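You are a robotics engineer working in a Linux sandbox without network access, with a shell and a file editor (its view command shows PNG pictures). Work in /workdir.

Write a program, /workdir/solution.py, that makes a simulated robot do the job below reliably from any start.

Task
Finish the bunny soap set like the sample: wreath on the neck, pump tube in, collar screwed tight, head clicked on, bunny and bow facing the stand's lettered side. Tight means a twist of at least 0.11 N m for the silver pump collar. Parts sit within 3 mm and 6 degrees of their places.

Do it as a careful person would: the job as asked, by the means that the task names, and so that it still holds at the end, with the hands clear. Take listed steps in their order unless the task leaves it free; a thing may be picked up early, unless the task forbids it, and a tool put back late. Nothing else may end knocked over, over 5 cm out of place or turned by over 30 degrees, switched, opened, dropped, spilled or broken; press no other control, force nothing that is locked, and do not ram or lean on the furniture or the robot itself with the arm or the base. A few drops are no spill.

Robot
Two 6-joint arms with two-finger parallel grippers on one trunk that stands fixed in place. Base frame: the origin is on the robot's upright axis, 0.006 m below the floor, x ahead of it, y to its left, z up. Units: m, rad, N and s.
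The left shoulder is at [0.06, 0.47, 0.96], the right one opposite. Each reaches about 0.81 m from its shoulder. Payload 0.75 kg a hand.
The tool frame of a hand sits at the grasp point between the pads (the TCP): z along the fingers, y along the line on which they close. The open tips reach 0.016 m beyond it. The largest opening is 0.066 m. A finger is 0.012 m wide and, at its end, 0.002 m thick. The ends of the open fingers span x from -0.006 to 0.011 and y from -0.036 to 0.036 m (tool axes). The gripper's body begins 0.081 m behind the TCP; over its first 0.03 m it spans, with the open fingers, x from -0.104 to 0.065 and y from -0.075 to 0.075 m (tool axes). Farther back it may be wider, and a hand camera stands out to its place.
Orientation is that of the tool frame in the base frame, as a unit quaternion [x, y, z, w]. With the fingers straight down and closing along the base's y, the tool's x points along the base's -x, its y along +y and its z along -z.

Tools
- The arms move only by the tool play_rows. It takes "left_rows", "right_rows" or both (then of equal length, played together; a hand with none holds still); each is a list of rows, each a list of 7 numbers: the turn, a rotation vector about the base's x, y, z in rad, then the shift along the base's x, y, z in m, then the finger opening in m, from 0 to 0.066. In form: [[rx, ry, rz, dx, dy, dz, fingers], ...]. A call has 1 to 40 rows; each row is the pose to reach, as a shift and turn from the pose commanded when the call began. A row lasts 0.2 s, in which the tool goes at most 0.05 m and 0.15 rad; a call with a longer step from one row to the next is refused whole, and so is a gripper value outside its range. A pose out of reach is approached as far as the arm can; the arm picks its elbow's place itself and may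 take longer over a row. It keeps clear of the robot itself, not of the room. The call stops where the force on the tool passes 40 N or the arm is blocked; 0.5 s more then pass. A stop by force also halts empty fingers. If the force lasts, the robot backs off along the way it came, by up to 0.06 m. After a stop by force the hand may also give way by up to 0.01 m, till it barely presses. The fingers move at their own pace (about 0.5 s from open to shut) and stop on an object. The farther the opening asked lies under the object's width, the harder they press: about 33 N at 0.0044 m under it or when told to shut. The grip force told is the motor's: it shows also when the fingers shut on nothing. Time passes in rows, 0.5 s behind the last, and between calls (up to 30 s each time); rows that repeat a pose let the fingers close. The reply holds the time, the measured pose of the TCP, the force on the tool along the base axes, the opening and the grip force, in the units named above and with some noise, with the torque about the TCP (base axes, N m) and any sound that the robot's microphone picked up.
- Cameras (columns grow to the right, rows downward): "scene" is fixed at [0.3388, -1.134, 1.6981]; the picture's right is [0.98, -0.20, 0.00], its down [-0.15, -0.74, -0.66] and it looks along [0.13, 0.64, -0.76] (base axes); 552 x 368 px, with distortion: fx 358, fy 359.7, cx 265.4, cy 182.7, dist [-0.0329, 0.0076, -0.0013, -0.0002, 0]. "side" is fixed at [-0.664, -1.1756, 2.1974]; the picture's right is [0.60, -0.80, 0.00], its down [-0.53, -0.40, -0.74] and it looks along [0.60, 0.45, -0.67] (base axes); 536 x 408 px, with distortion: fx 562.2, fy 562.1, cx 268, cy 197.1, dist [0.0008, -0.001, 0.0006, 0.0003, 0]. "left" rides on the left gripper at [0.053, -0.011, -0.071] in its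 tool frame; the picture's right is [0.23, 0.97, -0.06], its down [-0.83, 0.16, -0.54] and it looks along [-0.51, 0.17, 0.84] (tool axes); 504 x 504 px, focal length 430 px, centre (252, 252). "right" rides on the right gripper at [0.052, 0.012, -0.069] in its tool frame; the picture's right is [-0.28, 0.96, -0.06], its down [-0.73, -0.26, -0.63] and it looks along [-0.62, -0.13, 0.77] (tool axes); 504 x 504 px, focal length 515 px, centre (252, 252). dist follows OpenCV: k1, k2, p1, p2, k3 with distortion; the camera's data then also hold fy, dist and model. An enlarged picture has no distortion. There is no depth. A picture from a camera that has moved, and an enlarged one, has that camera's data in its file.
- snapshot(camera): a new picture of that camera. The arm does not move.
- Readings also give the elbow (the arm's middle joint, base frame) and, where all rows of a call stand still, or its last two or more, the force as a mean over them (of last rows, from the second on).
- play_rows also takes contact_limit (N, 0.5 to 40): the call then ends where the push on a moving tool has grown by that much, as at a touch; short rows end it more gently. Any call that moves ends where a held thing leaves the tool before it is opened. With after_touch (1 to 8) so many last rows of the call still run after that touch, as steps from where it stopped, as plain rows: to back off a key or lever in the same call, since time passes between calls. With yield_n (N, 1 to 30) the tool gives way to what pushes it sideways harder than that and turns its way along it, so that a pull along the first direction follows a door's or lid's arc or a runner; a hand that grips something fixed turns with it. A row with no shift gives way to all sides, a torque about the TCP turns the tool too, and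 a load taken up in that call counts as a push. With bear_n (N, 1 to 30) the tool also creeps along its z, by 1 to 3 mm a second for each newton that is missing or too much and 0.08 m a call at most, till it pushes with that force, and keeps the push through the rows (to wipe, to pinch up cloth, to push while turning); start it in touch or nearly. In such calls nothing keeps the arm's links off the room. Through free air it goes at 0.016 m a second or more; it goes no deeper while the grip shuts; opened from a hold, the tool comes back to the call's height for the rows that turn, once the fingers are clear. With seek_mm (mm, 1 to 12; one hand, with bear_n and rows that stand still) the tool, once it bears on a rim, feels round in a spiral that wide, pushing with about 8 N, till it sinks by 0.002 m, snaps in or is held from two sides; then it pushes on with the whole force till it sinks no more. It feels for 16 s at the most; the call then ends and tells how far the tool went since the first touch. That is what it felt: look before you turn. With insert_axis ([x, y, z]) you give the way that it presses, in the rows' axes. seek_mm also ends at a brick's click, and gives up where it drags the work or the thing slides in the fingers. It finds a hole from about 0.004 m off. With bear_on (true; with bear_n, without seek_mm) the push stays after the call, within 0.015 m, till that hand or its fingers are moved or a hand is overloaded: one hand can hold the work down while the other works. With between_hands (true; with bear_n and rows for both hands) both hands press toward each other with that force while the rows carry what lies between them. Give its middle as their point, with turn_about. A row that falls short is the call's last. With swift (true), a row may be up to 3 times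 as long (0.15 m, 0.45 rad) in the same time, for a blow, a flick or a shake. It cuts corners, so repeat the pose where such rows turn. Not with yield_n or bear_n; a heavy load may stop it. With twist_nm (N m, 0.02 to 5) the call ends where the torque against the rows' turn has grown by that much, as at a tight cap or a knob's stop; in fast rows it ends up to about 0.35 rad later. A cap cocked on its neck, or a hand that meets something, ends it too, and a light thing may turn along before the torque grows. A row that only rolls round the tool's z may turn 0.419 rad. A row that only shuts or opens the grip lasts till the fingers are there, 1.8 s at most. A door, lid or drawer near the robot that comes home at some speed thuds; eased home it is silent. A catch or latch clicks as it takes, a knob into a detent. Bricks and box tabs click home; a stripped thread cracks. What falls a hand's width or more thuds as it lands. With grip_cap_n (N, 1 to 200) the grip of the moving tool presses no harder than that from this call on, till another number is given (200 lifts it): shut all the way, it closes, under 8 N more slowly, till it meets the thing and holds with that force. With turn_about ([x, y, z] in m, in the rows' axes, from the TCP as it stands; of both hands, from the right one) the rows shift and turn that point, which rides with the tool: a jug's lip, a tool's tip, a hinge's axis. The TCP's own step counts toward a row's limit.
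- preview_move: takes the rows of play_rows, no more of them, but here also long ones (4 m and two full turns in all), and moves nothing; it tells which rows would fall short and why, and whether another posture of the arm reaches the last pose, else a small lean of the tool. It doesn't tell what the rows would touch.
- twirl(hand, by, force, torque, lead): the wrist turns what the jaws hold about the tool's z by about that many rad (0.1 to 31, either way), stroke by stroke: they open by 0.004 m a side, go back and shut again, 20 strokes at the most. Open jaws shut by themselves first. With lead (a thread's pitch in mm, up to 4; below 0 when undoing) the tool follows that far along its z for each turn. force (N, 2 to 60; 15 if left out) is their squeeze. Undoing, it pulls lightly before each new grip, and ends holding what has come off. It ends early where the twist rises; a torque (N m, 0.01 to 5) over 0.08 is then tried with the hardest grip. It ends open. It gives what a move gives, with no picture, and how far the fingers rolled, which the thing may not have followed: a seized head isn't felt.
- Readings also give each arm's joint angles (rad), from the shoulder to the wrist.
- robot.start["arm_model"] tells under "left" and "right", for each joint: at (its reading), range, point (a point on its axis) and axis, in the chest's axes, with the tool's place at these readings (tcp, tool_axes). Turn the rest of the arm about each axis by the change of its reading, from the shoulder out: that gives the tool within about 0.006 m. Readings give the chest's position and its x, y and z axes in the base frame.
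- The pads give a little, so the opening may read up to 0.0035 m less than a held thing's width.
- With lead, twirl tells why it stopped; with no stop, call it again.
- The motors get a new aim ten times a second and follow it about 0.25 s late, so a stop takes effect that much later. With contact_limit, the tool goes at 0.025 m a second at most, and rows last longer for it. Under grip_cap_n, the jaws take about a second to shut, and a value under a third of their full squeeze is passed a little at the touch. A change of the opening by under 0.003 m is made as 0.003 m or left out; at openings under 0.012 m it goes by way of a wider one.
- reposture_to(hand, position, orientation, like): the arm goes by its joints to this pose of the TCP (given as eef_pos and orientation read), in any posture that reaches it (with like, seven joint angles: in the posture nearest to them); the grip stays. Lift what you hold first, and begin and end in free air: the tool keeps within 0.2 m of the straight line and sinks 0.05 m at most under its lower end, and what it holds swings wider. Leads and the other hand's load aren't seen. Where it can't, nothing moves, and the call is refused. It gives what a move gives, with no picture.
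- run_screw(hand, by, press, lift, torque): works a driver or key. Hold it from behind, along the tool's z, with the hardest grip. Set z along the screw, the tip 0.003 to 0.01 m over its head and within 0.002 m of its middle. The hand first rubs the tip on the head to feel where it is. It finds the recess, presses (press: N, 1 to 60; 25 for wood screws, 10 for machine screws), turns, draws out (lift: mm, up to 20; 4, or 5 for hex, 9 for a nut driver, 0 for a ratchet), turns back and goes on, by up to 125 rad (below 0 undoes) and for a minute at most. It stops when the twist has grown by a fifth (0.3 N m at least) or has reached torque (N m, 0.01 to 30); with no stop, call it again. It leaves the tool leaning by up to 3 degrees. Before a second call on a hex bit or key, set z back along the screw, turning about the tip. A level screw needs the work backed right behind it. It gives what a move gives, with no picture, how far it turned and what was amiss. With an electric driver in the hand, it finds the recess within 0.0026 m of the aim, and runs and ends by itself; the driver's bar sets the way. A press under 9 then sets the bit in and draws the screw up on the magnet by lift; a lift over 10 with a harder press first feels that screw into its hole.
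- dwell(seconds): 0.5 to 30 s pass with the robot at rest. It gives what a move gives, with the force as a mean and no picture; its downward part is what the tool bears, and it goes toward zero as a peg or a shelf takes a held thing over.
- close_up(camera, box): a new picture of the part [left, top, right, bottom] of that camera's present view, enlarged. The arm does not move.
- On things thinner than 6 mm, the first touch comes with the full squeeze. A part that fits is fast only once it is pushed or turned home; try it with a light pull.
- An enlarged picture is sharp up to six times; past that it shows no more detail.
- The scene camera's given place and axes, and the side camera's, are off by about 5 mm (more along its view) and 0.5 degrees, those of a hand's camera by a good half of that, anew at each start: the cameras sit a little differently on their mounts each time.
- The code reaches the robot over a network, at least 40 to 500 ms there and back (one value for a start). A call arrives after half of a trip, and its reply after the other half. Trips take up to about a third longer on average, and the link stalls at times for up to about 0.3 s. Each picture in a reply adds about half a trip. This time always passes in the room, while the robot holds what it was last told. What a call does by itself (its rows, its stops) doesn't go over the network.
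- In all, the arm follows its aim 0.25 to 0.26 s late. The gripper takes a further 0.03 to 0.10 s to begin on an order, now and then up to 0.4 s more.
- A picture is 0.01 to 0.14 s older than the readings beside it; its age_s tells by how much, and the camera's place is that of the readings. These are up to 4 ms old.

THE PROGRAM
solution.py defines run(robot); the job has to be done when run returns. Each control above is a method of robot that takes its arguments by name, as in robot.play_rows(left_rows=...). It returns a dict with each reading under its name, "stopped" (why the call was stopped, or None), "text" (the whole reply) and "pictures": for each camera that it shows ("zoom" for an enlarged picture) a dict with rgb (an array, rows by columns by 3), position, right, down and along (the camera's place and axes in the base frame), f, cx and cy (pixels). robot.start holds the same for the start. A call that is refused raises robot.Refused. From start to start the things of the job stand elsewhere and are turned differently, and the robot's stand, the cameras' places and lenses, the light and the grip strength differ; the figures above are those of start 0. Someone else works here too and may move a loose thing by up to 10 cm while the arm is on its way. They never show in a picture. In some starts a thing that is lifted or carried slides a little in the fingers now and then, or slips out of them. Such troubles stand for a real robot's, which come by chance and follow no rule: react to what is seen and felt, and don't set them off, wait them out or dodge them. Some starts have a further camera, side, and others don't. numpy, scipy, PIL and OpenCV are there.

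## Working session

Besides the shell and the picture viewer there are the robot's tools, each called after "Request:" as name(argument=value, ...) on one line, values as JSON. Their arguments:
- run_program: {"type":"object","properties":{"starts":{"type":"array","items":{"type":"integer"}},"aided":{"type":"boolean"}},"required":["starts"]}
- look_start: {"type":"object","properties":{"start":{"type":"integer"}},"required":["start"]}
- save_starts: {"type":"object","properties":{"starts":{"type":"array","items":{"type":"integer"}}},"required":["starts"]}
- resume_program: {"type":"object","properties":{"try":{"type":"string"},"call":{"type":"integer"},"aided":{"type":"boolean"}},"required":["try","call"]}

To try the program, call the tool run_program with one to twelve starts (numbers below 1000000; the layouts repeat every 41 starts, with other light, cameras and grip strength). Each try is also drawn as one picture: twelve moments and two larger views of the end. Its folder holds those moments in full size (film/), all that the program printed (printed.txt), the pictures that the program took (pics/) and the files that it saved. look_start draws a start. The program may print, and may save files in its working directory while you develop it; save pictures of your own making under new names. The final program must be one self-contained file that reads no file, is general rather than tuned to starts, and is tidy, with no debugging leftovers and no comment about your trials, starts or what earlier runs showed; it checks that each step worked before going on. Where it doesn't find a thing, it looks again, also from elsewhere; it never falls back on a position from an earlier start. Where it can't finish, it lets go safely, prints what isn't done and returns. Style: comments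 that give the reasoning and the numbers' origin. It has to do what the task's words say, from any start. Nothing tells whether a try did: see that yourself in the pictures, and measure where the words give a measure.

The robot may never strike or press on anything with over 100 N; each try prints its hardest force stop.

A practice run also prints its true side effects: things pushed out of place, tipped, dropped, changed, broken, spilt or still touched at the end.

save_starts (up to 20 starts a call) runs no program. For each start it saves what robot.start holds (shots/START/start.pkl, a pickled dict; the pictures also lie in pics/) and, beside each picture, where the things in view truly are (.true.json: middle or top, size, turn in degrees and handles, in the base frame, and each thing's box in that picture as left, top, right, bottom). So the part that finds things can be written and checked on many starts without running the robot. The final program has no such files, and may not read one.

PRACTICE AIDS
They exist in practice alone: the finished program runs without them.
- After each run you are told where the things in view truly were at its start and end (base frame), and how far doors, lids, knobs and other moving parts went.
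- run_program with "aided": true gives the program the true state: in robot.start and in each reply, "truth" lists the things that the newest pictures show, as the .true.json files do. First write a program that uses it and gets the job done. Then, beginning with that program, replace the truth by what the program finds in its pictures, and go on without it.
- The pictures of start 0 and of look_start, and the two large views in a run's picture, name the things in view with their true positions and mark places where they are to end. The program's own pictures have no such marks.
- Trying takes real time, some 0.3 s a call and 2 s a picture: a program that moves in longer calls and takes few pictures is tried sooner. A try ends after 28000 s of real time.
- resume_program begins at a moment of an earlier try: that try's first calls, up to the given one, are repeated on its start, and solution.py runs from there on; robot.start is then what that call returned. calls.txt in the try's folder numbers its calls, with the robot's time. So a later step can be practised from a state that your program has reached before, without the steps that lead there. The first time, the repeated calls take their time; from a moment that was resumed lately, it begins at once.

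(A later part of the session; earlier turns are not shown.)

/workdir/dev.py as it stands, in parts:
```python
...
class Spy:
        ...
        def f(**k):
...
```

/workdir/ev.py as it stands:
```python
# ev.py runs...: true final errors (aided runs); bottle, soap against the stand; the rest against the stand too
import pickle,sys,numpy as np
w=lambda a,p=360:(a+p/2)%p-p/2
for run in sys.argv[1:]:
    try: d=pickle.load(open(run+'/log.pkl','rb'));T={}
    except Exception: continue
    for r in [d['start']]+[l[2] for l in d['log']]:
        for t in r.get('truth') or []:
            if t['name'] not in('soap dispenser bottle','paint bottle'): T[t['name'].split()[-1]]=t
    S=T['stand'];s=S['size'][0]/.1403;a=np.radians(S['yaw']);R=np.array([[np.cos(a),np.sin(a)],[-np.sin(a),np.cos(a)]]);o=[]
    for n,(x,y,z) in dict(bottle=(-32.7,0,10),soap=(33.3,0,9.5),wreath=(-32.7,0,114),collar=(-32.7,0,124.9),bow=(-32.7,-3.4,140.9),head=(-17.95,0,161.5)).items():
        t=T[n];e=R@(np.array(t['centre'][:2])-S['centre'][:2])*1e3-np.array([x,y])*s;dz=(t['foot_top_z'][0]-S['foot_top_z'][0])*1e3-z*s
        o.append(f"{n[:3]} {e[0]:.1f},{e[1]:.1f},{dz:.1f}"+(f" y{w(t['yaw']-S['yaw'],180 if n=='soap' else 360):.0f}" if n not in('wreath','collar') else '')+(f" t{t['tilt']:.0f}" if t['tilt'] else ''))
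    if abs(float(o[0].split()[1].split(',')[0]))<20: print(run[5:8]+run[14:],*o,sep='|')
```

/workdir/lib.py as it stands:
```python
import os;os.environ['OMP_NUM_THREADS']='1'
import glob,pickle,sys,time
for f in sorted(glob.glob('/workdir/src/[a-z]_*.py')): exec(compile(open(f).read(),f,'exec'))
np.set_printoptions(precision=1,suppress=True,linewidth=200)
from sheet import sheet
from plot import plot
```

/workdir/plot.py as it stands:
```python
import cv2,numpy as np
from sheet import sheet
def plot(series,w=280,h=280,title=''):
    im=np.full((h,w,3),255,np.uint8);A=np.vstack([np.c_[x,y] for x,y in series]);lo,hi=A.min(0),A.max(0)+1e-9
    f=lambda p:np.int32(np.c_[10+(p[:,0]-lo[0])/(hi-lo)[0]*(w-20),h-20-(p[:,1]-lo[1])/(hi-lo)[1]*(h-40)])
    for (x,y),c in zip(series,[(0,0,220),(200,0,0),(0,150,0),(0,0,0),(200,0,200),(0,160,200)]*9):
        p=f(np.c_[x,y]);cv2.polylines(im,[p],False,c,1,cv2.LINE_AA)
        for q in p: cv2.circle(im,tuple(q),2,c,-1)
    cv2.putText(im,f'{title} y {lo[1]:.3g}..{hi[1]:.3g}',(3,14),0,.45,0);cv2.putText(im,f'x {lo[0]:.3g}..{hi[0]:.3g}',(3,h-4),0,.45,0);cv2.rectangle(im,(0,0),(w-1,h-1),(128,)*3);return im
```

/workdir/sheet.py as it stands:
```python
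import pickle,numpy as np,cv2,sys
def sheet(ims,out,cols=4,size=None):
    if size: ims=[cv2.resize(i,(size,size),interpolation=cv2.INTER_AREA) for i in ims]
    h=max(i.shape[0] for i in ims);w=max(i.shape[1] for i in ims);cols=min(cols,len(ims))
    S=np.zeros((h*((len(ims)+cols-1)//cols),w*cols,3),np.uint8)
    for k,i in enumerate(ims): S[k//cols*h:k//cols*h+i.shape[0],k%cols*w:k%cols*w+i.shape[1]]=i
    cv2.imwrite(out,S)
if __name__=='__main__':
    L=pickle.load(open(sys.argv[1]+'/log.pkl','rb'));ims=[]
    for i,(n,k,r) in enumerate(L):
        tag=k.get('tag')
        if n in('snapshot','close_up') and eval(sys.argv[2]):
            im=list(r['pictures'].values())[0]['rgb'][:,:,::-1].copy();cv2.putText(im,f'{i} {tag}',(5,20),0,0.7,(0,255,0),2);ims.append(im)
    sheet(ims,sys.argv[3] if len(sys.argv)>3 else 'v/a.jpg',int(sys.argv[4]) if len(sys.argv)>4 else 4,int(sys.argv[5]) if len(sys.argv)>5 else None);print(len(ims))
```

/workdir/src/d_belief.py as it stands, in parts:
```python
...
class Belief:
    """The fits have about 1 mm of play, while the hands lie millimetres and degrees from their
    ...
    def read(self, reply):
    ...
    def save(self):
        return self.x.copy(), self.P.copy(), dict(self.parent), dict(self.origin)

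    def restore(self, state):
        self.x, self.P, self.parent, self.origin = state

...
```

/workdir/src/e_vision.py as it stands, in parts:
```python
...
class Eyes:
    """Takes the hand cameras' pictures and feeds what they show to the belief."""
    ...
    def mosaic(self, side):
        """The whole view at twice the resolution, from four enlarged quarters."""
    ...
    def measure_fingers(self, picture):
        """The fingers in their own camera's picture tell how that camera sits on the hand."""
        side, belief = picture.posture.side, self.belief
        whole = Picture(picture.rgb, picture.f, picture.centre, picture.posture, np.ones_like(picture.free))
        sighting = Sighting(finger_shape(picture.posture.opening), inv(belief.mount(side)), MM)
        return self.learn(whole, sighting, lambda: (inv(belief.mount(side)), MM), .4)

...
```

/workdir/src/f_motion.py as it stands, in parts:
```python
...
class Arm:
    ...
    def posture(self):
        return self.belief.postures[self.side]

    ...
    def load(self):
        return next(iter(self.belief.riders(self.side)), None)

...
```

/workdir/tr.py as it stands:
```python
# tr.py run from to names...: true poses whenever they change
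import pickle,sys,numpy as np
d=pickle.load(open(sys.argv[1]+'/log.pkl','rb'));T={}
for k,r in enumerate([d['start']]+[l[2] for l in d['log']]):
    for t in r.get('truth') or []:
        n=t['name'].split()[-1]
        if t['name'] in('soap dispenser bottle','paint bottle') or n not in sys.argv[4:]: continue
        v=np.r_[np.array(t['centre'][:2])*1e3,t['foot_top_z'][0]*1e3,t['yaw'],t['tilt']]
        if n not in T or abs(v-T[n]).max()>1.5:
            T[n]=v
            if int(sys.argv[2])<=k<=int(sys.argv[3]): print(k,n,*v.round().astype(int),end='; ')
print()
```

Request:
run_program(starts=[41,42,45,51,56,57,60], aided=true)

```text
start 41: the program ran to its end; ended at 184 s after 113 calls; force stops 0; side effects: none; picture: runs/030_start41/film.png
truly, at the start (base frame, m): marble soap stand middle [0.512, 0.01, 0.773], turned -104.0 degrees; small bunny bottle middle [0.54, 0.134, 0.824], turned 108.0 degrees; paper rose wreath middle [0.468, 0.151, 0.771], turned -148.0 degrees; white pump tube middle [0.507, 0.276, 0.842], turned 143.0 degrees; purple satin bow middle [0.383, -0.092, 0.771], turned -163.0 degrees; oval guest soap middle [0.418, -0.035, 0.775], turned 36.0 degrees; silver pump collar middle [0.402, 0.157, 0.773], turned -159.0 degrees; silver pump head middle [0.346, -0.249, 0.774], turned 128.0 degrees; sample soap set middle [0.464, -0.21, 0.859], turned -97.0 degrees; tall pump holder middle [0.507, 0.276, 0.821], turned -107.0 degrees; flat paintbrush middle [0.647, -0.218, 0.769], turned 27.0 degrees
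truly, at the end (base frame, m): marble soap stand middle [0.512, 0.01, 0.773], turned -104.0 degrees; small bunny bottle middle [0.54, 0.134, 0.824], turned 108.0 degrees; paper rose wreath middle [0.468, 0.157, 0.771], turned -150.0 degrees; white pump tube middle [0.507, 0.276, 0.842], turned 143.0 degrees; purple satin bow middle [0.383, -0.092, 0.771], turned -163.0 degrees; oval guest soap middle [0.418, -0.035, 0.775], turned 36.0 degrees; silver pump collar middle [0.402, 0.157, 0.773], turned -159.0 degrees; silver pump head middle [0.346, -0.249, 0.774], turned 128.0 degrees; tall pump holder middle [0.507, 0.276, 0.821], turned -107.0 degrees; sealed sequin box middle [0.632, 0.303, 0.781], turned -96.0 degrees; black plastic tray middle [0.632, 0.303, 0.771], turned -96.0 degrees; scalloped paper plate middle [0.704, 0.127, 0.811], turned -70.0 degrees; sample soap set middle [0.464, -0.21, 0.859], turned -97.0 degrees; wrapped napkin pack middle [0.735, 0.137, 0.812], turned -69.0 degrees; paint bottle middle [0.733, 0.408, 0.954], turned -12.0 degrees; glitter jar lid middle [0.602, 0.531, 0.874], turned -45.0 degrees
wreath on the neck: the fingers did not get round the wreath
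wreath on the neck: the fingers did not get round the wreath
wreath on the neck: the fingers did not get round the wreath
wreath on the neck: the fingers did not get round the wreath
wreath on the neck: the fingers did not get round the wreath
Not done: wreath on the neck, bottle within both hands' reach, pump tube in, collar on, collar screwed tight, bow on, head on, head clicked, soap on the stand, bottle on the stand, all parts in their places

start 42: the program ran to its end; ended at 802 s after 499 calls; force stops 0; side effects: none; picture: runs/030_start42/film.png
truly, at the start (base frame, m): marble soap stand middle [0.479, 0.028, 0.776], turned -75.0 degrees; small bunny bottle middle [0.453, 0.182, 0.83], turned 12.0 degrees; paper rose wreath middle [0.339, 0.148, 0.773], turned -119.0 degrees; white pump tube middle [0.414, 0.297, 0.849], turned -40.0 degrees; purple satin bow middle [0.326, 0.07, 0.774], turned 126.0 degrees; oval guest soap middle [0.35, -0.027, 0.778], turned -69.0 degrees; silver pump collar middle [0.329, -0.245, 0.776], turned 47.0 degrees; silver pump head middle [0.33, -0.142, 0.777], turned -97.0 degrees; sample soap set middle [0.425, -0.195, 0.868], turned -71.0 degrees; tall pump holder middle [0.414, 0.297, 0.827], turned -75.0 degrees; flat paintbrush middle [0.671, -0.142, 0.772], turned -24.0 degrees; scalloped paper plate middle [0.639, 0.172, 0.817], turned -66.0 degrees
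truly, at the end (base frame, m): marble soap stand middle [0.479, 0.028, 0.776], turned -75.0 degrees; small bunny bottle middle [0.472, 0.06, 0.839], turned -74.0 degrees; paper rose wreath middle [0.473, 0.06, 0.886], turned -156.0 degrees; white pump tube middle [0.472, 0.06, 0.864], turned 171.0 degrees; purple satin bow middle [0.469, 0.06, 0.913], turned -77.0 degrees; oval guest soap middle [0.489, -0.003, 0.787], turned -74.0 degrees; silver pump collar middle [0.472, 0.06, 0.899], turned 140.0 degrees; silver pump head middle [0.476, 0.046, 0.936], turned -74.0 degrees; tall pump holder middle [0.414, 0.297, 0.827], turned -75.0 degrees; sample soap set middle [0.425, -0.195, 0.868], turned -71.0 degrees; scalloped paper plate middle [0.639, 0.172, 0.817], turned -66.0 degrees; wrapped napkin pack middle [0.666, 0.182, 0.814], turned -65.0 degrees; sealed sequin box middle [0.591, 0.366, 0.783], turned -101.0 degrees; black plastic tray middle [0.591, 0.366, 0.773], turned -101.0 degrees; marble paperweight middle [0.695, 0.216, 0.792], turned -90.0 degrees; gel pen cap middle [0.704, 0.131, 0.773], turned 93.0 degrees
truly, parts that move: white craft case lid turns from 0 (shut) to 105 (open) degrees: -0 at the start, -0 to -0 on the way, -0 at the end
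wreath on the neck: the wreath is not to be seen where it should be
The soap set is finished.

start 45: the program ran to its end; ended at 773 s after 568 calls; force stops 0; side effects: none; picture: runs/030_start45/film.png
truly, at the start (base frame, m): marble soap stand middle [0.507, 0.114, 0.766], turned -21.0 degrees; small bunny bottle middle [0.367, 0.227, 0.824], turned -58.0 degrees; paper rose wreath middle [0.285, 0.253, 0.763], turned -26.0 degrees; white pump tube middle [0.361, 0.394, 0.843], turned -2.0 degrees; purple satin bow middle [0.357, 0.023, 0.764], turned -58.0 degrees; oval guest soap middle [0.35, -0.057, 0.768], turned 8.0 degrees; silver pump collar middle [0.316, 0.182, 0.766], turned -88.0 degrees; silver pump head middle [0.341, 0.112, 0.767], turned -85.0 degrees; sample soap set middle [0.442, -0.094, 0.864], turned -87.0 degrees; tall pump holder middle [0.361, 0.394, 0.821], turned -94.0 degrees; paint bottle cap middle [0.579, 0.631, 0.991], turned -12.0 degrees; sealed sequin box middle [0.515, 0.45, 0.774], turned -124.0 degrees; glitter jar lid middle [0.39, 0.628, 0.869], turned -116.0 degrees; scalloped paper plate middle [0.612, 0.291, 0.805], turned -61.0 degrees; black plastic tray middle [0.515, 0.45, 0.763], turned -124.0 degrees; paint bottle middle [0.579, 0.631, 0.946], turned -12.0 degrees
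truly, at the end (base frame, m): marble soap stand middle [0.507, 0.114, 0.766], turned -21.0 degrees; small bunny bottle middle [0.474, 0.128, 0.834], turned -19.0 degrees; paper rose wreath middle [0.474, 0.127, 0.883], turned 31.0 degrees; white pump tube middle [0.474, 0.127, 0.859], turned -80.0 degrees; purple satin bow middle [0.474, 0.124, 0.912], turned -20.0 degrees; oval guest soap middle [0.54, 0.1, 0.778], turned -21.0 degrees; silver pump collar middle [0.474, 0.128, 0.897], turned -145.0 degrees; silver pump head middle [0.489, 0.122, 0.937], turned -19.0 degrees; sample soap set middle [0.442, -0.094, 0.864], turned -87.0 degrees; tall pump holder middle [0.361, 0.394, 0.821], turned -94.0 degrees; glitter jar lid middle [0.39, 0.628, 0.869], turned -116.0 degrees; sealed sequin box middle [0.515, 0.45, 0.774], turned -124.0 degrees; black plastic tray middle [0.515, 0.45, 0.763], turned -124.0 degrees; glitter jar middle [0.39, 0.628, 0.815], turned -116.0 degrees; flat paintbrush middle [0.682, -0.022, 0.761], turned -11.0 degrees; scalloped paper plate middle [0.612, 0.291, 0.805], turned -61.0 degrees
all parts in their places: out of place: bottle
all parts in their places: the bottle sits 2.6 mm and 1 degrees off
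The soap set is finished.

start 51: the program ran to its end; ended at 755 s after 492 calls; force stops 0; side effects: none; picture: runs/030_start51/film.png
truly, at the start (base frame, m): marble soap stand middle [0.443, -0.016, 0.763], turned -85.0 degrees; small bunny bottle middle [0.396, 0.236, 0.816], turned -91.0 degrees; paper rose wreath middle [0.325, 0.152, 0.76], turned -143.0 degrees; white pump tube middle [0.421, 0.138, 0.834], turned -80.0 degrees; purple satin bow middle [0.304, 0.069, 0.761], turned 98.0 degrees; oval guest soap middle [0.345, 0.017, 0.765], turned -75.0 degrees; silver pump collar middle [0.323, -0.123, 0.763], turned 24.0 degrees; silver pump head middle [0.322, -0.036, 0.764], turned -167.0 degrees; sample soap set middle [0.443, -0.22, 0.853], turned -73.0 degrees; tall pump holder middle [0.421, 0.138, 0.813], turned -71.0 degrees; glitter jar lid middle [0.47, 0.469, 0.876], turned -99.0 degrees; sealed sequin box middle [0.55, 0.34, 0.77], turned -71.0 degrees; glitter jar middle [0.47, 0.469, 0.817], turned -99.0 degrees; scalloped paper plate middle [0.628, 0.14, 0.802], turned -65.0 degrees; black plastic tray middle [0.55, 0.34, 0.761], turned -71.0 degrees; flat paintbrush middle [0.613, -0.248, 0.759], turned 30.0 degrees
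truly, at the end (base frame, m): marble soap stand middle [0.443, -0.016, 0.763], turned -85.0 degrees; small bunny bottle middle [0.441, 0.015, 0.825], turned -84.0 degrees; paper rose wreath middle [0.441, 0.016, 0.87], turned 104.0 degrees; white pump tube middle [0.441, 0.015, 0.849], turned 81.0 degrees; purple satin bow middle [0.439, 0.015, 0.897], turned -85.0 degrees; oval guest soap middle [0.447, -0.049, 0.774], turned -85.0 degrees; silver pump collar middle [0.441, 0.015, 0.883], turned 55.0 degrees; silver pump head middle [0.443, 0.001, 0.92], turned -82.0 degrees; tall pump holder middle [0.421, 0.138, 0.813], turned -71.0 degrees; sample soap set middle [0.443, -0.22, 0.853], turned -73.0 degrees; scalloped paper plate middle [0.628, 0.14, 0.802], turned -65.0 degrees; wrapped napkin pack middle [0.66, 0.153, 0.803], turned -65.0 degrees; sealed sequin box middle [0.55, 0.34, 0.77], turned -71.0 degrees; black plastic tray middle [0.55, 0.34, 0.761], turned -71.0 degrees; glitter jar lid middle [0.47, 0.469, 0.876], turned -99.0 degrees; gel pen cap middle [0.697, 0.102, 0.76], turned 94.0 degrees
soap on the stand: the soap is not to be seen where it should be
The soap set is finished.

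start 56: the program ran to its end; ended at 726 s after 518 calls; force stops 0; side effects: none; picture: runs/030_start56/film.png
truly, at the start (base frame, m): marble soap stand middle [0.374, 0.069, 0.76], turned -54.0 degrees; small bunny bottle middle [0.418, 0.227, 0.814], turned -62.0 degrees; paper rose wreath middle [0.34, 0.199, 0.758], turned -76.0 degrees; white pump tube middle [0.327, 0.329, 0.832], turned -52.0 degrees; purple satin bow middle [0.266, 0.014, 0.759], turned 146.0 degrees; oval guest soap middle [0.347, -0.22, 0.762], turned 35.0 degrees; silver pump collar middle [0.314, -0.055, 0.76], turned -60.0 degrees; silver pump head middle [0.293, -0.108, 0.761], turned -51.0 degrees; sample soap set middle [0.423, -0.148, 0.85], turned -86.0 degrees; tall pump holder middle [0.327, 0.329, 0.811], turned -71.0 degrees; flat paintbrush middle [0.582, -0.181, 0.757], turned -44.0 degrees; scalloped paper plate middle [0.571, 0.217, 0.802], turned -61.0 degrees; wrapped napkin pack middle [0.596, 0.229, 0.8], turned -60.0 degrees; paint bottle cap middle [0.514, 0.514, 0.986], turned -11.0 degrees; paint bottle middle [0.514, 0.514, 0.942], turned -11.0 degrees; sealed sequin box middle [0.493, 0.414, 0.768], turned -108.0 degrees
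truly, at the end (base frame, m): marble soap stand middle [0.374, 0.069, 0.76], turned -54.0 degrees; small bunny bottle middle [0.355, 0.095, 0.823], turned -54.0 degrees; paper rose wreath middle [0.355, 0.096, 0.868], turned -24.0 degrees; white pump tube middle [0.355, 0.095, 0.847], turned 77.0 degrees; purple satin bow middle [0.352, 0.094, 0.895], turned -52.0 degrees; oval guest soap middle [0.392, 0.043, 0.771], turned 126.0 degrees; silver pump collar middle [0.355, 0.095, 0.881], turned -139.0 degrees; silver pump head middle [0.363, 0.084, 0.918], turned -53.0 degrees; tall pump holder middle [0.327, 0.329, 0.811], turned -71.0 degrees; scalloped paper plate middle [0.571, 0.217, 0.802], turned -61.0 degrees; sample soap set middle [0.423, -0.148, 0.85], turned -86.0 degrees; wrapped napkin pack middle [0.596, 0.229, 0.8], turned -60.0 degrees; sealed sequin box middle [0.493, 0.414, 0.768], turned -108.0 degrees; black plastic tray middle [0.493, 0.414, 0.758], turned -108.0 degrees; marble paperweight middle [0.623, 0.266, 0.777], turned -85.0 degrees; paint bottle cap middle [0.514, 0.514, 0.986], turned -11.0 degrees
The soap set is finished.

start 57: the program ran to its end; ended at 787 s after 530 calls; force stops 0; side effects: none; picture: runs/030_start57/film.png
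truly, at the start (base frame, m): marble soap stand middle [0.385, 0.119, 0.759], turned -72.0 degrees; small bunny bottle middle [0.462, 0.235, 0.811], turned -95.0 degrees; paper rose wreath middle [0.335, 0.247, 0.756], turned -70.0 degrees; white pump tube middle [0.345, 0.346, 0.829], turned 133.0 degrees; purple satin bow middle [0.304, -0.191, 0.757], turned 151.0 degrees; oval guest soap middle [0.305, 0.091, 0.761], turned 124.0 degrees; silver pump collar middle [0.339, 0.008, 0.759], turned -133.0 degrees; silver pump head middle [0.262, -0.028, 0.76], turned -102.0 degrees; sample soap set middle [0.422, -0.117, 0.847], turned -82.0 degrees; tall pump holder middle [0.345, 0.346, 0.808], turned -118.0 degrees; flat paintbrush middle [0.535, -0.068, 0.755], turned -66.0 degrees; scalloped paper plate middle [0.613, 0.251, 0.801], turned -66.0 degrees; sealed sequin box middle [0.569, 0.426, 0.766], turned -86.0 degrees; glitter jar lid middle [0.454, 0.596, 0.86], turned -107.0 degrees; black plastic tray middle [0.569, 0.426, 0.757], turned -86.0 degrees; paint bottle middle [0.591, 0.572, 0.94], turned -19.0 degrees
truly, at the end (base frame, m): marble soap stand middle [0.385, 0.119, 0.759], turned -72.0 degrees; small bunny bottle middle [0.375, 0.149, 0.82], turned -70.0 degrees; paper rose wreath middle [0.375, 0.15, 0.864], turned 96.0 degrees; white pump tube middle [0.374, 0.149, 0.843], turned -36.0 degrees; purple satin bow middle [0.371, 0.148, 0.891], turned -71.0 degrees; oval guest soap middle [0.394, 0.089, 0.769], turned 108.0 degrees; silver pump collar middle [0.375, 0.149, 0.877], turned 35.0 degrees; silver pump head middle [0.378, 0.136, 0.913], turned -71.0 degrees; sample soap set middle [0.422, -0.117, 0.847], turned -82.0 degrees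; tall pump holder middle [0.345, 0.346, 0.808], turned -118.0 degrees; glitter jar lid middle [0.454, 0.596, 0.86], turned -107.0 degrees; flat paintbrush middle [0.535, -0.068, 0.755], turned -66.0 degrees; paint bottle middle [0.591, 0.572, 0.94], turned -19.0 degrees; glitter jar middle [0.454, 0.596, 0.807], turned -107.0 degrees; sealed sequin box middle [0.569, 0.426, 0.766], turned -86.0 degrees; black plastic tray middle [0.569, 0.426, 0.757], turned -86.0 degrees
truly, parts that move: white craft case lid turns from 0 (shut) to 105 (open) degrees: -0 at the start, -0 to -0 on the way, -0 at the end
The soap set is finished.

start 60: the program ran to its end; ended at 754 s after 571 calls; force stops 0; side effects: none; picture: runs/030_start60/film.png
truly, at the start (base frame, m): marble soap stand middle [0.49, 0.02, 0.775], turned 77.0 degrees; small bunny bottle middle [0.54, 0.164, 0.833], turned -98.0 degrees; paper rose wreath middle [0.379, 0.167, 0.773], turned 53.0 degrees; white pump tube middle [0.431, 0.273, 0.852], turned -18.0 degrees; purple satin bow middle [0.342, 0.04, 0.774], turned 22.0 degrees; oval guest soap middle [0.412, 0.062, 0.777], turned 57.0 degrees; silver pump collar middle [0.411, -0.203, 0.775], turned 6.0 degrees; silver pump head middle [0.383, -0.072, 0.776], turned 123.0 degrees; tall pump holder middle [0.431, 0.273, 0.83], turned -99.0 degrees; sample soap set middle [0.525, -0.165, 0.872], turned -87.0 degrees; scalloped paper plate middle [0.682, 0.182, 0.816], turned -63.0 degrees; wrapped napkin pack middle [0.708, 0.193, 0.813], turned -62.0 degrees; sealed sequin box middle [0.598, 0.374, 0.783], turned -63.0 degrees; glitter jar lid middle [0.479, 0.498, 0.88], turned -117.0 degrees; black plastic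 tray middle [0.598, 0.374, 0.773], turned -63.0 degrees; glitter jar middle [0.479, 0.498, 0.826], turned -117.0 degrees
truly, at the end (base frame, m): marble soap stand middle [0.49, 0.02, 0.775], turned 77.0 degrees; small bunny bottle middle [0.483, -0.014, 0.842], turned 77.0 degrees; paper rose wreath middle [0.483, -0.014, 0.891], turned -173.0 degrees; white pump tube middle [0.483, -0.014, 0.868], turned -6.0 degrees; purple satin bow middle [0.487, -0.015, 0.92], turned 77.0 degrees; oval guest soap middle [0.499, 0.054, 0.787], turned -104.0 degrees; silver pump collar middle [0.483, -0.014, 0.905], turned -78.0 degrees; silver pump head middle [0.488, 0.001, 0.944], turned 75.0 degrees; sample soap set middle [0.525, -0.165, 0.872], turned -87.0 degrees; tall pump holder middle [0.431, 0.273, 0.83], turned -99.0 degrees; glitter jar lid middle [0.479, 0.498, 0.88], turned -117.0 degrees; glitter jar middle [0.479, 0.498, 0.826], turned -117.0 degrees; flat paintbrush middle [0.673, -0.171, 0.771], turned 34.0 degrees; paint bottle cap middle [0.658, 0.517, 1.0], turned -18.0 degrees; paint bottle middle [0.658, 0.517, 0.956], turned -18.0 degrees; sealed sequin box middle [0.598, 0.374, 0.783], turned -63.0 degrees
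collar screwed tight: the bottle is not to be seen where it should be
The soap set is finished.
```

```bash
cd /workdir && python3 ev.py runs/030*; tail -qn1 runs/030*/dev.txt; cat s.sh; grep -n "grasp" runs/030_start41/dev.txt; awk '$1>=22 && $1<=52' runs/030_start41/dev.txt | cut -c1-130
```

```text
03042|bot -0.3,1.5,-0.9 y1|soa -0.5,1.6,-0.4 y1|wre -0.1,2.5,-0.9|col -0.3,1.5,-0.7|bow -1.1,2.0,-0.6 y-2|hea -0.4,1.8,-1.0 y1
03045|bot -1.3,1.2,-0.5 y2|soa 0.7,-1.2,-0.0 y0|wre -1.0,0.3,-0.3|col -1.3,1.2,-0.8|bow 0.1,1.1,-0.6 y1|hea -0.7,1.0,-0.4 y2 t1
03051|bot 0.6,0.7,-0.7 y1|soa 0.9,1.1,-0.2 y0|wre -0.4,0.8,-0.5|col 0.6,0.7,-1.1|bow 0.5,2.0,-0.6 y0|hea 0.5,1.5,-0.6 y3 t1
03056|bot -0.5,-0.1,-1.7 y0|soa -0.7,-0.7,-1.2 y0|wre -1.3,0.5,-0.5|col -0.5,-0.1,-1.1|bow -1.5,0.2,-0.6 y2|hea -1.2,-0.1,-1.6 y1 t1
03057|bot -0.4,-0.2,-0.6 y2|soa -0.5,-0.7,-0.1 y0|wre -1.3,0.1,-0.9|col -0.4,-0.2,-1.3|bow -0.7,-1.1,-0.6 y1|hea -1.2,-1.4,-1.2 y1
03060|bot -0.7,-0.8,-1.4 y0|soa 0.5,-1.1,-0.9 y-1|wre -0.7,-0.8,-0.6|col -0.7,-0.8,-1.0|bow -0.7,-1.4,-0.6 y0|hea -0.3,-2.3,-1.1 y-2 t2
113 wall 462.1930401325226 cpu 107.082572009 MB 344
499 wall 1161.0876231193542 cpu 140.87333216300001 MB 342
568 wall 1231.8928985595703 cpu 147.366780178 MB 336
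492 wall 1165.1132669448853 cpu 142.081054285 MB 343
518 wall 1196.4638061523438 cpu 151.89208031 MB 338
530 wall 1189.0888168811798 cpu 148.96504129500002 MB 346
571 wall 1205.8524940013885 cpu 153.03226730600002 MB 322
#!/bin/bash
# s.sh run: short summary
r=$1; echo "== $r $(tail -1 $r/dev.txt | cut -c1-16)"; grep "error\|recover\|FAILED\|heard\|reach, \|stopped" $r/dev.txt | grep -v "torque grew" | cut -c1-200 | awk '/error/{gsub(/[()]/,"");printf "%s:%s %.1f/%.0f ",$1,$4,$(NF-1),$NF;next}{print}'; echo; grep -B${2:-0} "Traceback" $r/dev.txt | cut -c1-120 | head -${2:-0}
33:28 > grasp (left wreath left/h15/p12/t315/c2.7)
60:48 > grasp (left wreath left/h345/p12/t345/c2.8)
80:61 > grasp (left wreath left/h330/p12/t0/c2.8)
102:76 > grasp (left wreath left/h0/p12/t330/c2.8)
126:93 > grasp (left wreath left/h315/p12/t15/c2.8)
22 fit other 0.61 chi 6 0.7d 4.6mm
23 . l [ 265.8  263.  1068.1] F 1 -5 1 T -0.13 o 66.1 0  
24 . l [ 265.2  262.6 1064.7] F 2 -1 3 T -0.12 o 66.1 0  
24 < view ([400. 280. 760.] (sample stand bottle holder tube wreath soap bow collar head) 0.4363 0 0.42) = left
28 fit other 0.63 chi 3 0.6d 0.1mm
28 seek sample True [ 476.5 -196.7  757.9] -94
28 seek stand True [523.5  19.9 757.9] -102
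28 seek bottle True [547.2 146.2 758.2] 0
28 seek holder True [516.8 281.4 758.8] 73
28 seek tube True [515.9 281.2 873.3] 1
28 seek wreath True [478.  152.5 759.1] 12
28 seek soap True [427.3 -36.2 759.6] 36
28 seek bow True [391.4 -95.8 761.9] -163
28 seek collar True [410.5 157.4 761.1] 1
28 seek head True [ 361.6 -261.6  761.1] 128
28 < choose (wreath bottle None) = (left/h15/p12/t315/c2.7 bottle)
28 > grasp (left wreath left/h15/p12/t315/c2.7)
29 . l [ 264.8  262.7 1064.3] F 0 -1 2 T -0.15 o 62.1 0  
30 . l [467.2 155.9 807.9] F -2 2 2 T -0.02 o 62.1 0  
31 . l [473.8 153.  809.9] F -6 5 1 T -0.05 o 62.1 0  
32 fit wreath 0.80 chi 4 0.4d 5.8mm
33 . l [471.9 158.2 801.4] F 0 -1 2 T 0.05 o 62.1 0  
34 . l [471.1 159.4 793.8] F 0 -1 2 T 0.07 o 62.1 0  
35 fit wreath 0.78 chi 1 0.2d 0.5mm
36 . l [471.7 158.7 793.1] F 2 -1 3 T 0.07 o 62.1 0  
37 . l [471.7 159.  792.5] F -1 0 2 T 0.06 o 62.1 0  
38 . l [471.7 159.  792.5] F -2 1 2 T 0.01 o 62.1 0  
39 . l [473.1 158.9 791.7] F -1 2 2 T 0.02 o 62.1 0  
40 . l [472.4 157.7 791.6] F 0 0 1 T 0.03 o 62.1 0  
41 . l [471.2 156.9 791.4] F -2 0 2 T -0.07 o 62.1 0  
41 trim 1.6 6 1.5 q3 1.38
42 . l [471.4 157.4 786.2] F -6 4 0 T -0.07 o 62.1 0  
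42 step 1.0 1.7
43 . l [472.7 157.3 782.5] F -2 0 10 T 0.04 o 62.3 1  
43 step 1.2 3.3
44 . l [472.5 157.5 782.4] F 0 1 8 T -0.02 o 62.1 0  
44 < sink ([474.9 150.3 781.4]) = 0.00399
44 > recover (the fingers did not get round the wreath)
45 . r [ 330.2 -361.2 1063.5] F -3 -1 -4 T -0.02 o 66.1 0  
46 . l [ 475.8  151.4 1060.7] F -9 8 -4 T -0.05 o 62.1 0  
47 . l [ 326.8  360.9 1069.5] F 4 -2 2 T -0.01 o 62.1 0  
48 . l [ 325.8  364.7 1050.8] F 5 -2 2 T 0.0 o 62.1 0  
48 < choose (wreath bottle None) = (left/h345/p12/t345/c2.8 bottle)
48 > grasp (left wreath left/h345/p12/t345/c2.8)
49 . l [ 325.8  364.7 1050.8] F 5 -2 2 T 0.0 o 62.1 0  
50 . l [465.2 158.6 808.7] F -6 5 0 T 0.04 o 62.1 0  
51 . l [471.4 156.4 813.1] F -6 5 1 T -0.07 o 62.1 0  
52 fit wreath 0.78 chi 2 0.2d 1.0mm
```

```bash
cd /workdir && grep "fit other" runs/030_start41/dev.txt; awk '$1>=53' runs/030_start41/dev.txt | grep -B5 "< sink" | cut -c1-130; cat fits.py | head -20; python3 fits.py runs/030_start41 "name=='wreath' or name=='other'"; python3 tr.py runs/030_start41 0 200 wreath
```

```text
8 fit other 0.62 chi 3 0.3d 4.8mm
14 fit other 0.71 chi 0 0.3d 0.0mm
22 fit other 0.61 chi 6 0.7d 4.6mm
28 fit other 0.63 chi 3 0.6d 0.1mm
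56 . l [472.6 158.8 787.1] F 1 -1 2 T 0.06 o 62.1 0  
56 step 0.8 0.5
57 . l [472.5 158.8 782.3] F -4 3 8 T -0.09 o 61.8 0  
57 step 0.7 2.2
58 . l [472.5 158.8 782.2] F -2 1 6 T -0.06 o 61.8 0  
58 < sink ([475.6 150.3 780.8]) = 0.004215
--
71 . l [473.1 162.3 784.2] F -5 5 3 T 0.02 o 62.1 0  
71 step 3.3 0.5
72 . l [474.  160.4 782. ] F -9 7 10 T -0.21 o 61.5 0  
72 step 1.9 4.2
73 . l [474.  160.4 781.9] F -3 1 6 T -0.1 o 61.8 0  
73 < sink ([476.  151.5 780.1]) = 0.004229
--
88 . l [471.9 163.4 786. ] F -1 1 1 T 0.04 o 62.1 0  
88 step 0.6 1.6
89 . l [472.3 162.5 782.2] F -4 3 8 T -0.08 o 61.5 0  
89 step 0.7 3.2
90 . l [472.5 162.3 782.1] F 0 0 5 T -0.11 o 61.5 0  
90 < sink ([474.3 155.6 780.3]) = 0.003562
--
103 . l [471.6 160.2 786.8] F 0 -1 3 T 0.0 o 62.1 0  
103 step 0.9 0.6
104 . l [471.1 160.5 781.8] F -4 3 8 T -0.12 o 61.8 0  
104 step 1.3 2.0
105 . l [471.1 160.5 781.8] F 0 1 3 T 0.0 o 61.8 0  
105 < sink ([474.5 153.7 781.2]) = 0.003697
import pickle,sys,cv2,numpy as np
from sheet import sheet
ims=[]
for n,name,sc,jpg,a,b in pickle.load(open(sys.argv[1]+'/fits.pkl','rb')):
    sc=sc or 0
    if eval(sys.argv[2]):
        im=cv2.imdecode(jpg,1);k=504/len(im);im=cv2.resize(im,(504,504))
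        for P,c in((a,(255,128,0)),(b,(0,0,255))):
            for q in (P if P is not None else []): cv2.circle(im,tuple(np.clip(q*16*k,-1e5,1e5).astype(int)),20,c,-1,cv2.LINE_AA,4)
        cv2.putText(im,f'{n} {name} {sc:.2f}',(5,495),0,.9,(0,255,0),2);ims.append(im)
print(len(ims));sheet(ims[-24:],'v/a.jpg',int(sys.argv[3]) if len(sys.argv)>3 else 5,int(sys.argv[4]) if len(sys.argv)>4 else 300)
14
0 wreath 468 151 765 -148 0; 57 wreath 468 153 765 -148 0; 71 wreath 468 156 765 -150 0; 
```

```bash
cd /workdir && python3 fits.py runs/030_start41 "(name=='wreath' and 33<n<56) or n in (22,28)" 3 480;  grep "fit wreath" runs/030_start41/dev.txt
```

```text
5
32 fit wreath 0.80 chi 4 0.4d 5.8mm
35 fit wreath 0.78 chi 1 0.2d 0.5mm
52 fit wreath 0.78 chi 2 0.2d 1.0mm
55 fit wreath 0.76 chi 1 0.1d 0.6mm
65 fit wreath 0.77 chi 4 0.8d 1.4mm
68 fit wreath 0.72 chi 1 0.3d 0.5mm
80 fit wreath 0.41 chi 17 0.5d 3.4mm
83 fit wreath 0.79 chi 2 0.5d 1.1mm
97 fit wreath 0.70 chi 9 0.4d 2.4mm
100 fit wreath 0.70 chi 0 0.2d 0.3mm
```

View /workdir/v/a.jpg

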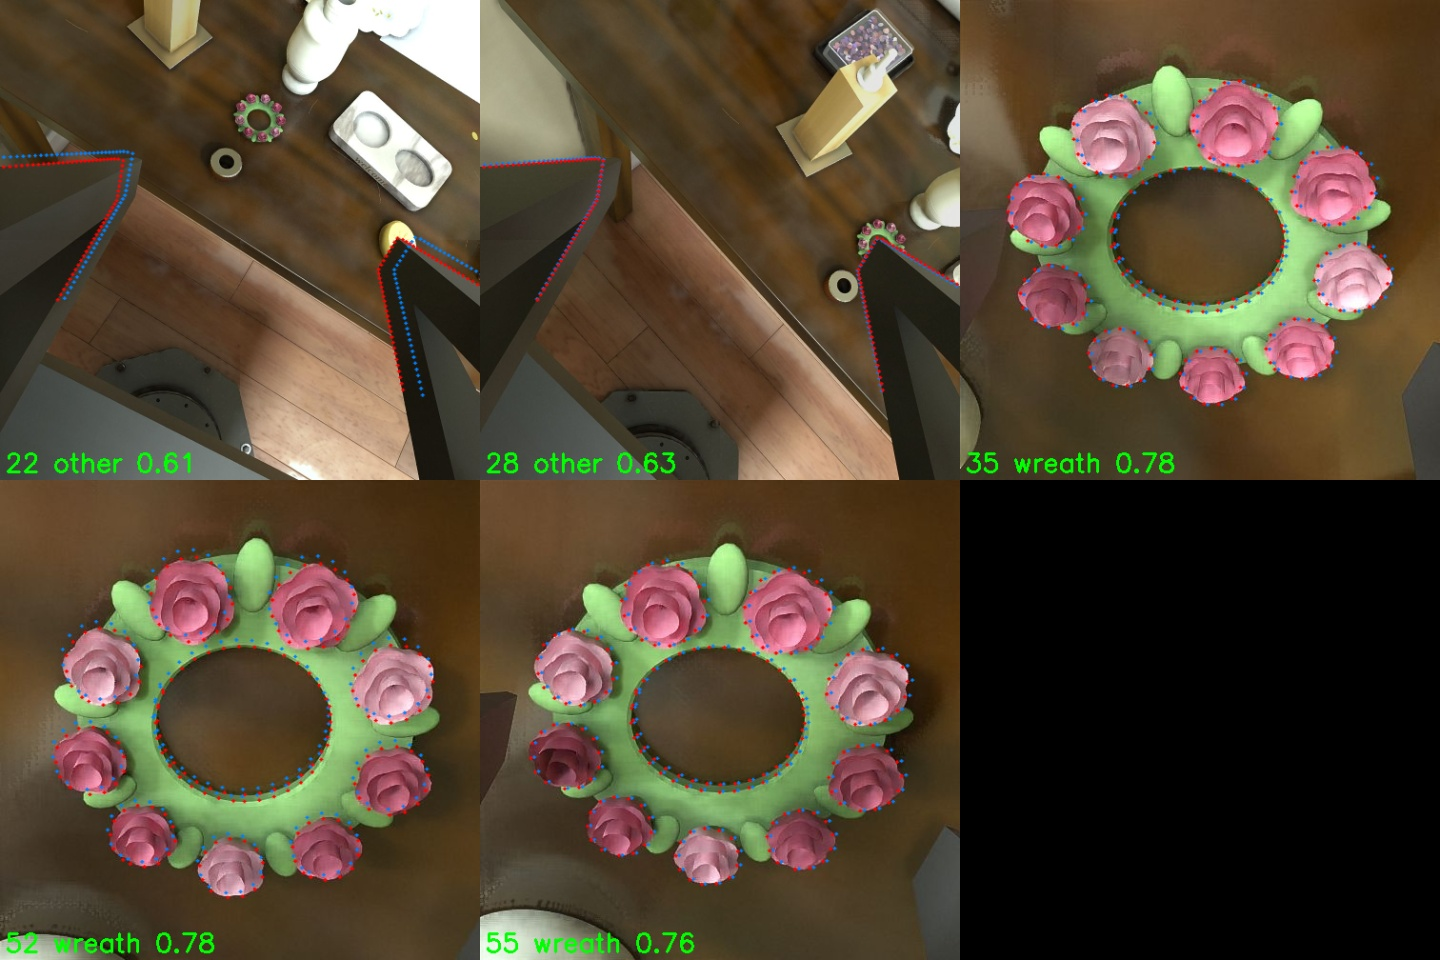

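```bash
cd /workdir && cat > t9.py <<'E'
from lib import *
F=[f for f in pickle.load(open(sys.argv[1]+'/fits.pkl','rb')) if f[1]=='other']
ims=[]
for n,name,sc,jpg,a,b in F[:4]:
    im=cv2.imdecode(jpg,1);im=np.uint8(255*(im/255.)**.55)
    for P,c in((a,(255,128,0)),(b,(0,0,255))):
        for q in P[::2]: cv2.circle(im,tuple(np.clip(q*16,-1e5,1e5).astype(int)),20,c,-1,cv2.LINE_AA,4)
    ims.append(im[200:800] if n>15 else im[:600])
cv2.imwrite('v/a.jpg',cv2.resize(np.vstack([np.hstack(ims[:2]),np.hstack(ims[2:])]),None,fx=.8,fy=.8))
E
python3 t9.py runs/030_start41
```

```text
(no output)
```

View /workdir/v/a.jpg

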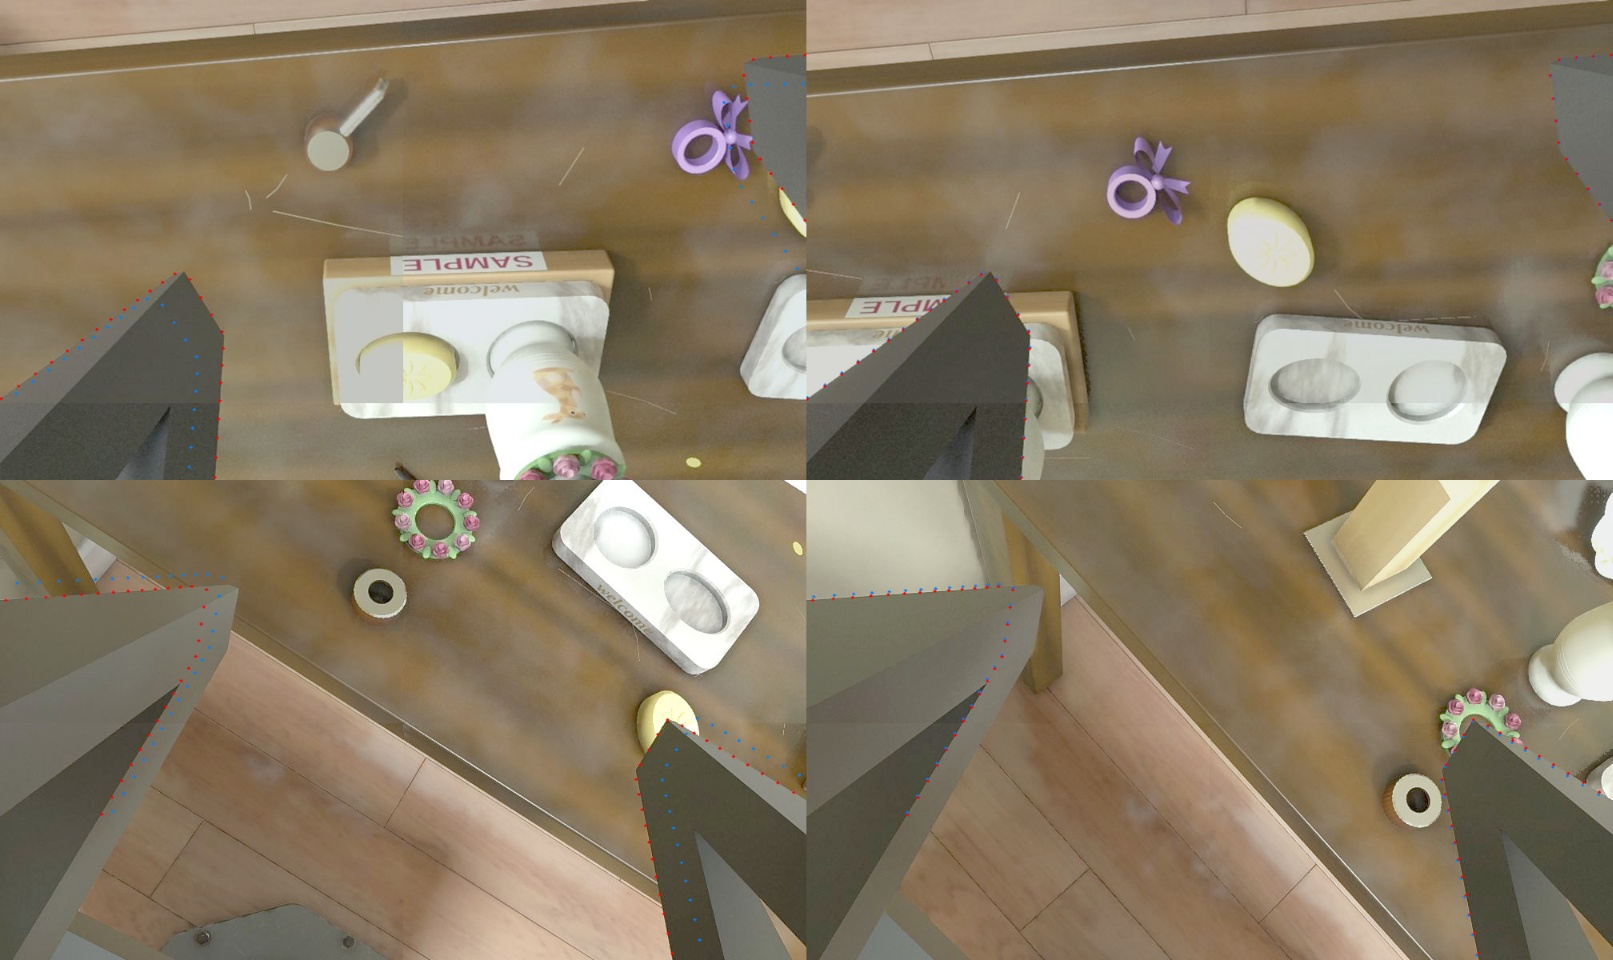

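```bash
cd /workdir && cat > t10.py <<'E'
from lib import *
def mosaics(run):
    d=pickle.load(open(run+'/log.pkl','rb'));log=d['log'];k=[0]
    class R:
        start=d['start']
        def close_up(s,**a): k[0]+=1;return log[k[0]-1][2]
    B=Belief(d['start']);E=Eyes(R(),B)
    while k[0]<min(41,len(log)):
        n,a,r=log[k[0]]
        if n=='close_up' and a['box']==[0,0,252,252]: yield E,E.mosaic(a['camera'])
        else:
            if 'left_eef_pos' in r: B.read(r)
            k[0]+=1
if __name__=='__main__':
  for run in sys.argv[1:]:
    o=[]
    try:
      for E,p in itertools.islice(mosaics(run),4):
        st=E.belief.save();sc=E.measure_fingers(p);o.append(f'{p.posture.side[0]} {sc:.2f} '+' '.join(f'{v:.1f}' for v in E.belief[p.posture.side+" mount"][3:]*1e3));E.belief.restore(st)
    except (FileNotFoundError,EOFError): continue
    print(run[5:8]+run[14:],*o,sep=' | ',flush=True)
E
time python3 t10.py runs/02[6-9]* runs/030*
```

```text
02641 | r 0.65 -2.9 3.5 -1.7 | r 0.65 -2.9 3.4 -1.7 | l 0.62 3.1 -0.5 -3.5 | l 0.62 2.9 -0.9 -2.9
02642 | r 0.75 0.7 -0.1 1.8 | r 0.67 0.8 -0.1 1.8 | l 0.75 1.3 -0.2 1.3 | l 0.63 1.2 -0.1 1.3
02643 | r 0.74 0.5 0.2 0.3 | r 0.63 0.6 0.2 0.3 | l 0.76 -0.3 0.8 -1.2 | l 0.65 -0.4 0.7 -1.2
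02644 | r 0.74 3.2 -1.1 0.6 | r 0.77 3.3 -1.1 0.6 | l 0.75 3.3 -1.9 -0.7 | l 0.65 3.3 -1.9 -0.8
02645 | r 0.81 -0.2 2.3 -2.5 | r 0.76 -0.1 2.3 -2.5 | l 0.74 3.0 -2.7 0.5 | l 0.70 3.0 -2.7 0.4
02646 | r 0.75 -1.4 2.4 -2.6 | r 0.74 -1.4 2.4 -2.6 | l 0.56 -0.1 0.6 -1.7 | l 0.73 -0.1 0.6 -1.8
02647 | r 0.75 0.2 1.2 -4.0 | r 0.70 0.2 1.2 -3.9 | l 0.69 1.0 2.0 -3.6 | l 0.70 1.0 2.0 -3.7
02648 | r 0.70 -2.1 1.1 3.7 | r 0.61 -2.1 1.0 3.7 | l 0.77 1.6 3.7 -0.1 | l 0.66 1.6 3.7 -0.1
02649 | r 0.73 0.2 0.1 -3.4 | r 0.74 0.3 0.1 -3.3 | l 0.78 1.4 -2.9 -1.7 | l 0.58 1.5 -3.0 -1.7
02652 | r 0.78 0.4 0.7 2.7 | r 0.64 0.4 0.7 2.7 | l 0.67 2.0 2.0 3.0 | l 0.64 2.0 2.0 3.0
02743 | r 0.75 0.5 0.2 0.3 | r 0.64 0.6 0.2 0.2 | l 0.76 -0.3 0.8 -1.2 | l 0.65 -0.4 0.7 -1.2
02744 | r 0.73 3.2 -1.1 0.6 | r 0.78 3.3 -1.1 0.6 | l 0.75 3.3 -1.9 -0.8 | l 0.69 3.2 -1.8 -0.8
02746 | r 0.74 -1.4 2.4 -2.6 | r 0.69 -1.4 2.4 -2.7 | l 0.57 -0.1 0.6 -1.7 | l 0.73 -0.1 0.6 -1.8
02747 | r 0.75 0.2 1.2 -4.0 | r 0.72 0.2 1.2 -3.9 | l 0.68 1.0 1.9 -3.6 | l 0.67 1.0 2.0 -3.7
02748 | r 0.71 -2.1 1.1 3.7 | r 0.62 -2.1 1.1 3.6 | l 0.77 1.6 3.7 -0.1 | l 0.70 1.6 3.8 -0.3
02749 | r 0.73 0.2 0.1 -3.3 | r 0.73 0.3 0.1 -3.3 | l 0.77 1.4 -2.9 -1.7 | l 0.62 1.5 -2.9 -1.7
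02750 | r 0.62 0.1 0.4 -1.3 | r 0.51 0.1 0.4 -1.3 | l 0.67 3.4 -2.4 -2.4 | l 0.66 3.4 -2.4 -2.4
02752 | r 0.77 0.4 0.7 2.7 | r 0.61 0.4 0.7 2.7 | l 0.67 2.0 2.0 3.0 | l 0.64 2.0 2.0 3.0
02846 | r 0.76 -1.4 2.4 -2.6 | r 0.70 -1.4 2.4 -2.7 | l 0.56 -0.1 0.6 -1.8 | l 0.73 -0.1 0.6 -1.8
02852 | r 0.82 0.4 0.7 2.7 | r 0.61 0.5 0.7 2.7 | l 0.67 2.0 2.0 3.0 | l 0.65 2.1 2.0 3.0
02860 | r 0.64 -3.4 1.3 0.6 | r 0.60 -2.8 1.6 -0.8 | l 0.63 -0.1 0.8 -0.4 | l 0.63 -0.1 0.8 -0.5
02953 | r 0.72 1.4 -0.9 -0.9 | r 0.62 1.3 -0.9 -0.9 | l 0.62 -1.8 1.6 -0.9 | l 0.64 -1.7 1.6 -1.0
02954 | r 0.70 -0.3 1.4 -4.0 | r 0.72 -0.3 1.4 -4.0 | l 0.66 2.2 3.1 -2.5 | l 0.61 2.1 2.8 -2.3
02955 | r 0.77 0.9 -1.8 -2.0 | r 0.60 0.9 -1.7 -2.1 | l 0.65 1.6 -0.2 -1.7 | l 0.69 1.6 -0.2 -1.7
02958 | r 0.80 -2.2 -1.3 -12.3 | r 0.60 -3.9 -2.7 -5.1 | l 0.73 -1.6 4.2 -0.0 | l 0.67 -1.6 4.2 0.0
02959 | r 0.76 0.8 2.3 -0.9 | r 0.80 0.9 2.3 -0.9 | l 0.58 1.5 1.3 -4.1 | l 0.74 1.5 1.3 -4.2
03041 | r 0.62 -2.9 3.5 -1.7 | r 0.69 -3.0 3.3 -1.7 | l 0.61 3.1 -0.4 -3.5 | l 0.62 2.9 -0.8 -3.1
03042 | r 0.75 0.7 -0.1 1.8 | r 0.66 0.8 -0.1 1.9 | l 0.74 1.3 -0.2 1.3 | l 0.66 1.2 -0.1 1.3
03045 | r 0.81 -0.2 2.3 -2.5 | r 0.77 -0.1 2.3 -2.5 | l 0.77 3.0 -2.7 0.5 | l 0.62 3.0 -2.6 0.3
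03051 | r 0.72 -0.1 4.0 -1.6 | r 0.63 -0.0 4.1 -1.7 | l 0.65 -3.7 0.5 4.6 | l 0.65 -3.7 0.5 4.6
03056 | r 0.74 -1.3 -1.1 -3.7 | r 0.70 -1.3 -1.1 -3.7 | l 0.65 2.3 3.6 -0.8 | l 0.64 2.4 3.6 -0.8
03057 | r 0.70 1.6 1.1 6.7 | r 0.68 1.5 1.1 6.7 | l 0.74 0.4 -2.9 0.5 | l 0.69 0.4 -2.9 0.5
03060 | r 0.63 -2.9 1.6 -0.6 | r 0.59 -2.8 1.6 -0.8 | l 0.64 -0.1 0.8 -0.4 | l 0.62 -0.1 0.8 -0.5
real	0m18.419s
user	0m11.977s
sys	0m5.756s
```

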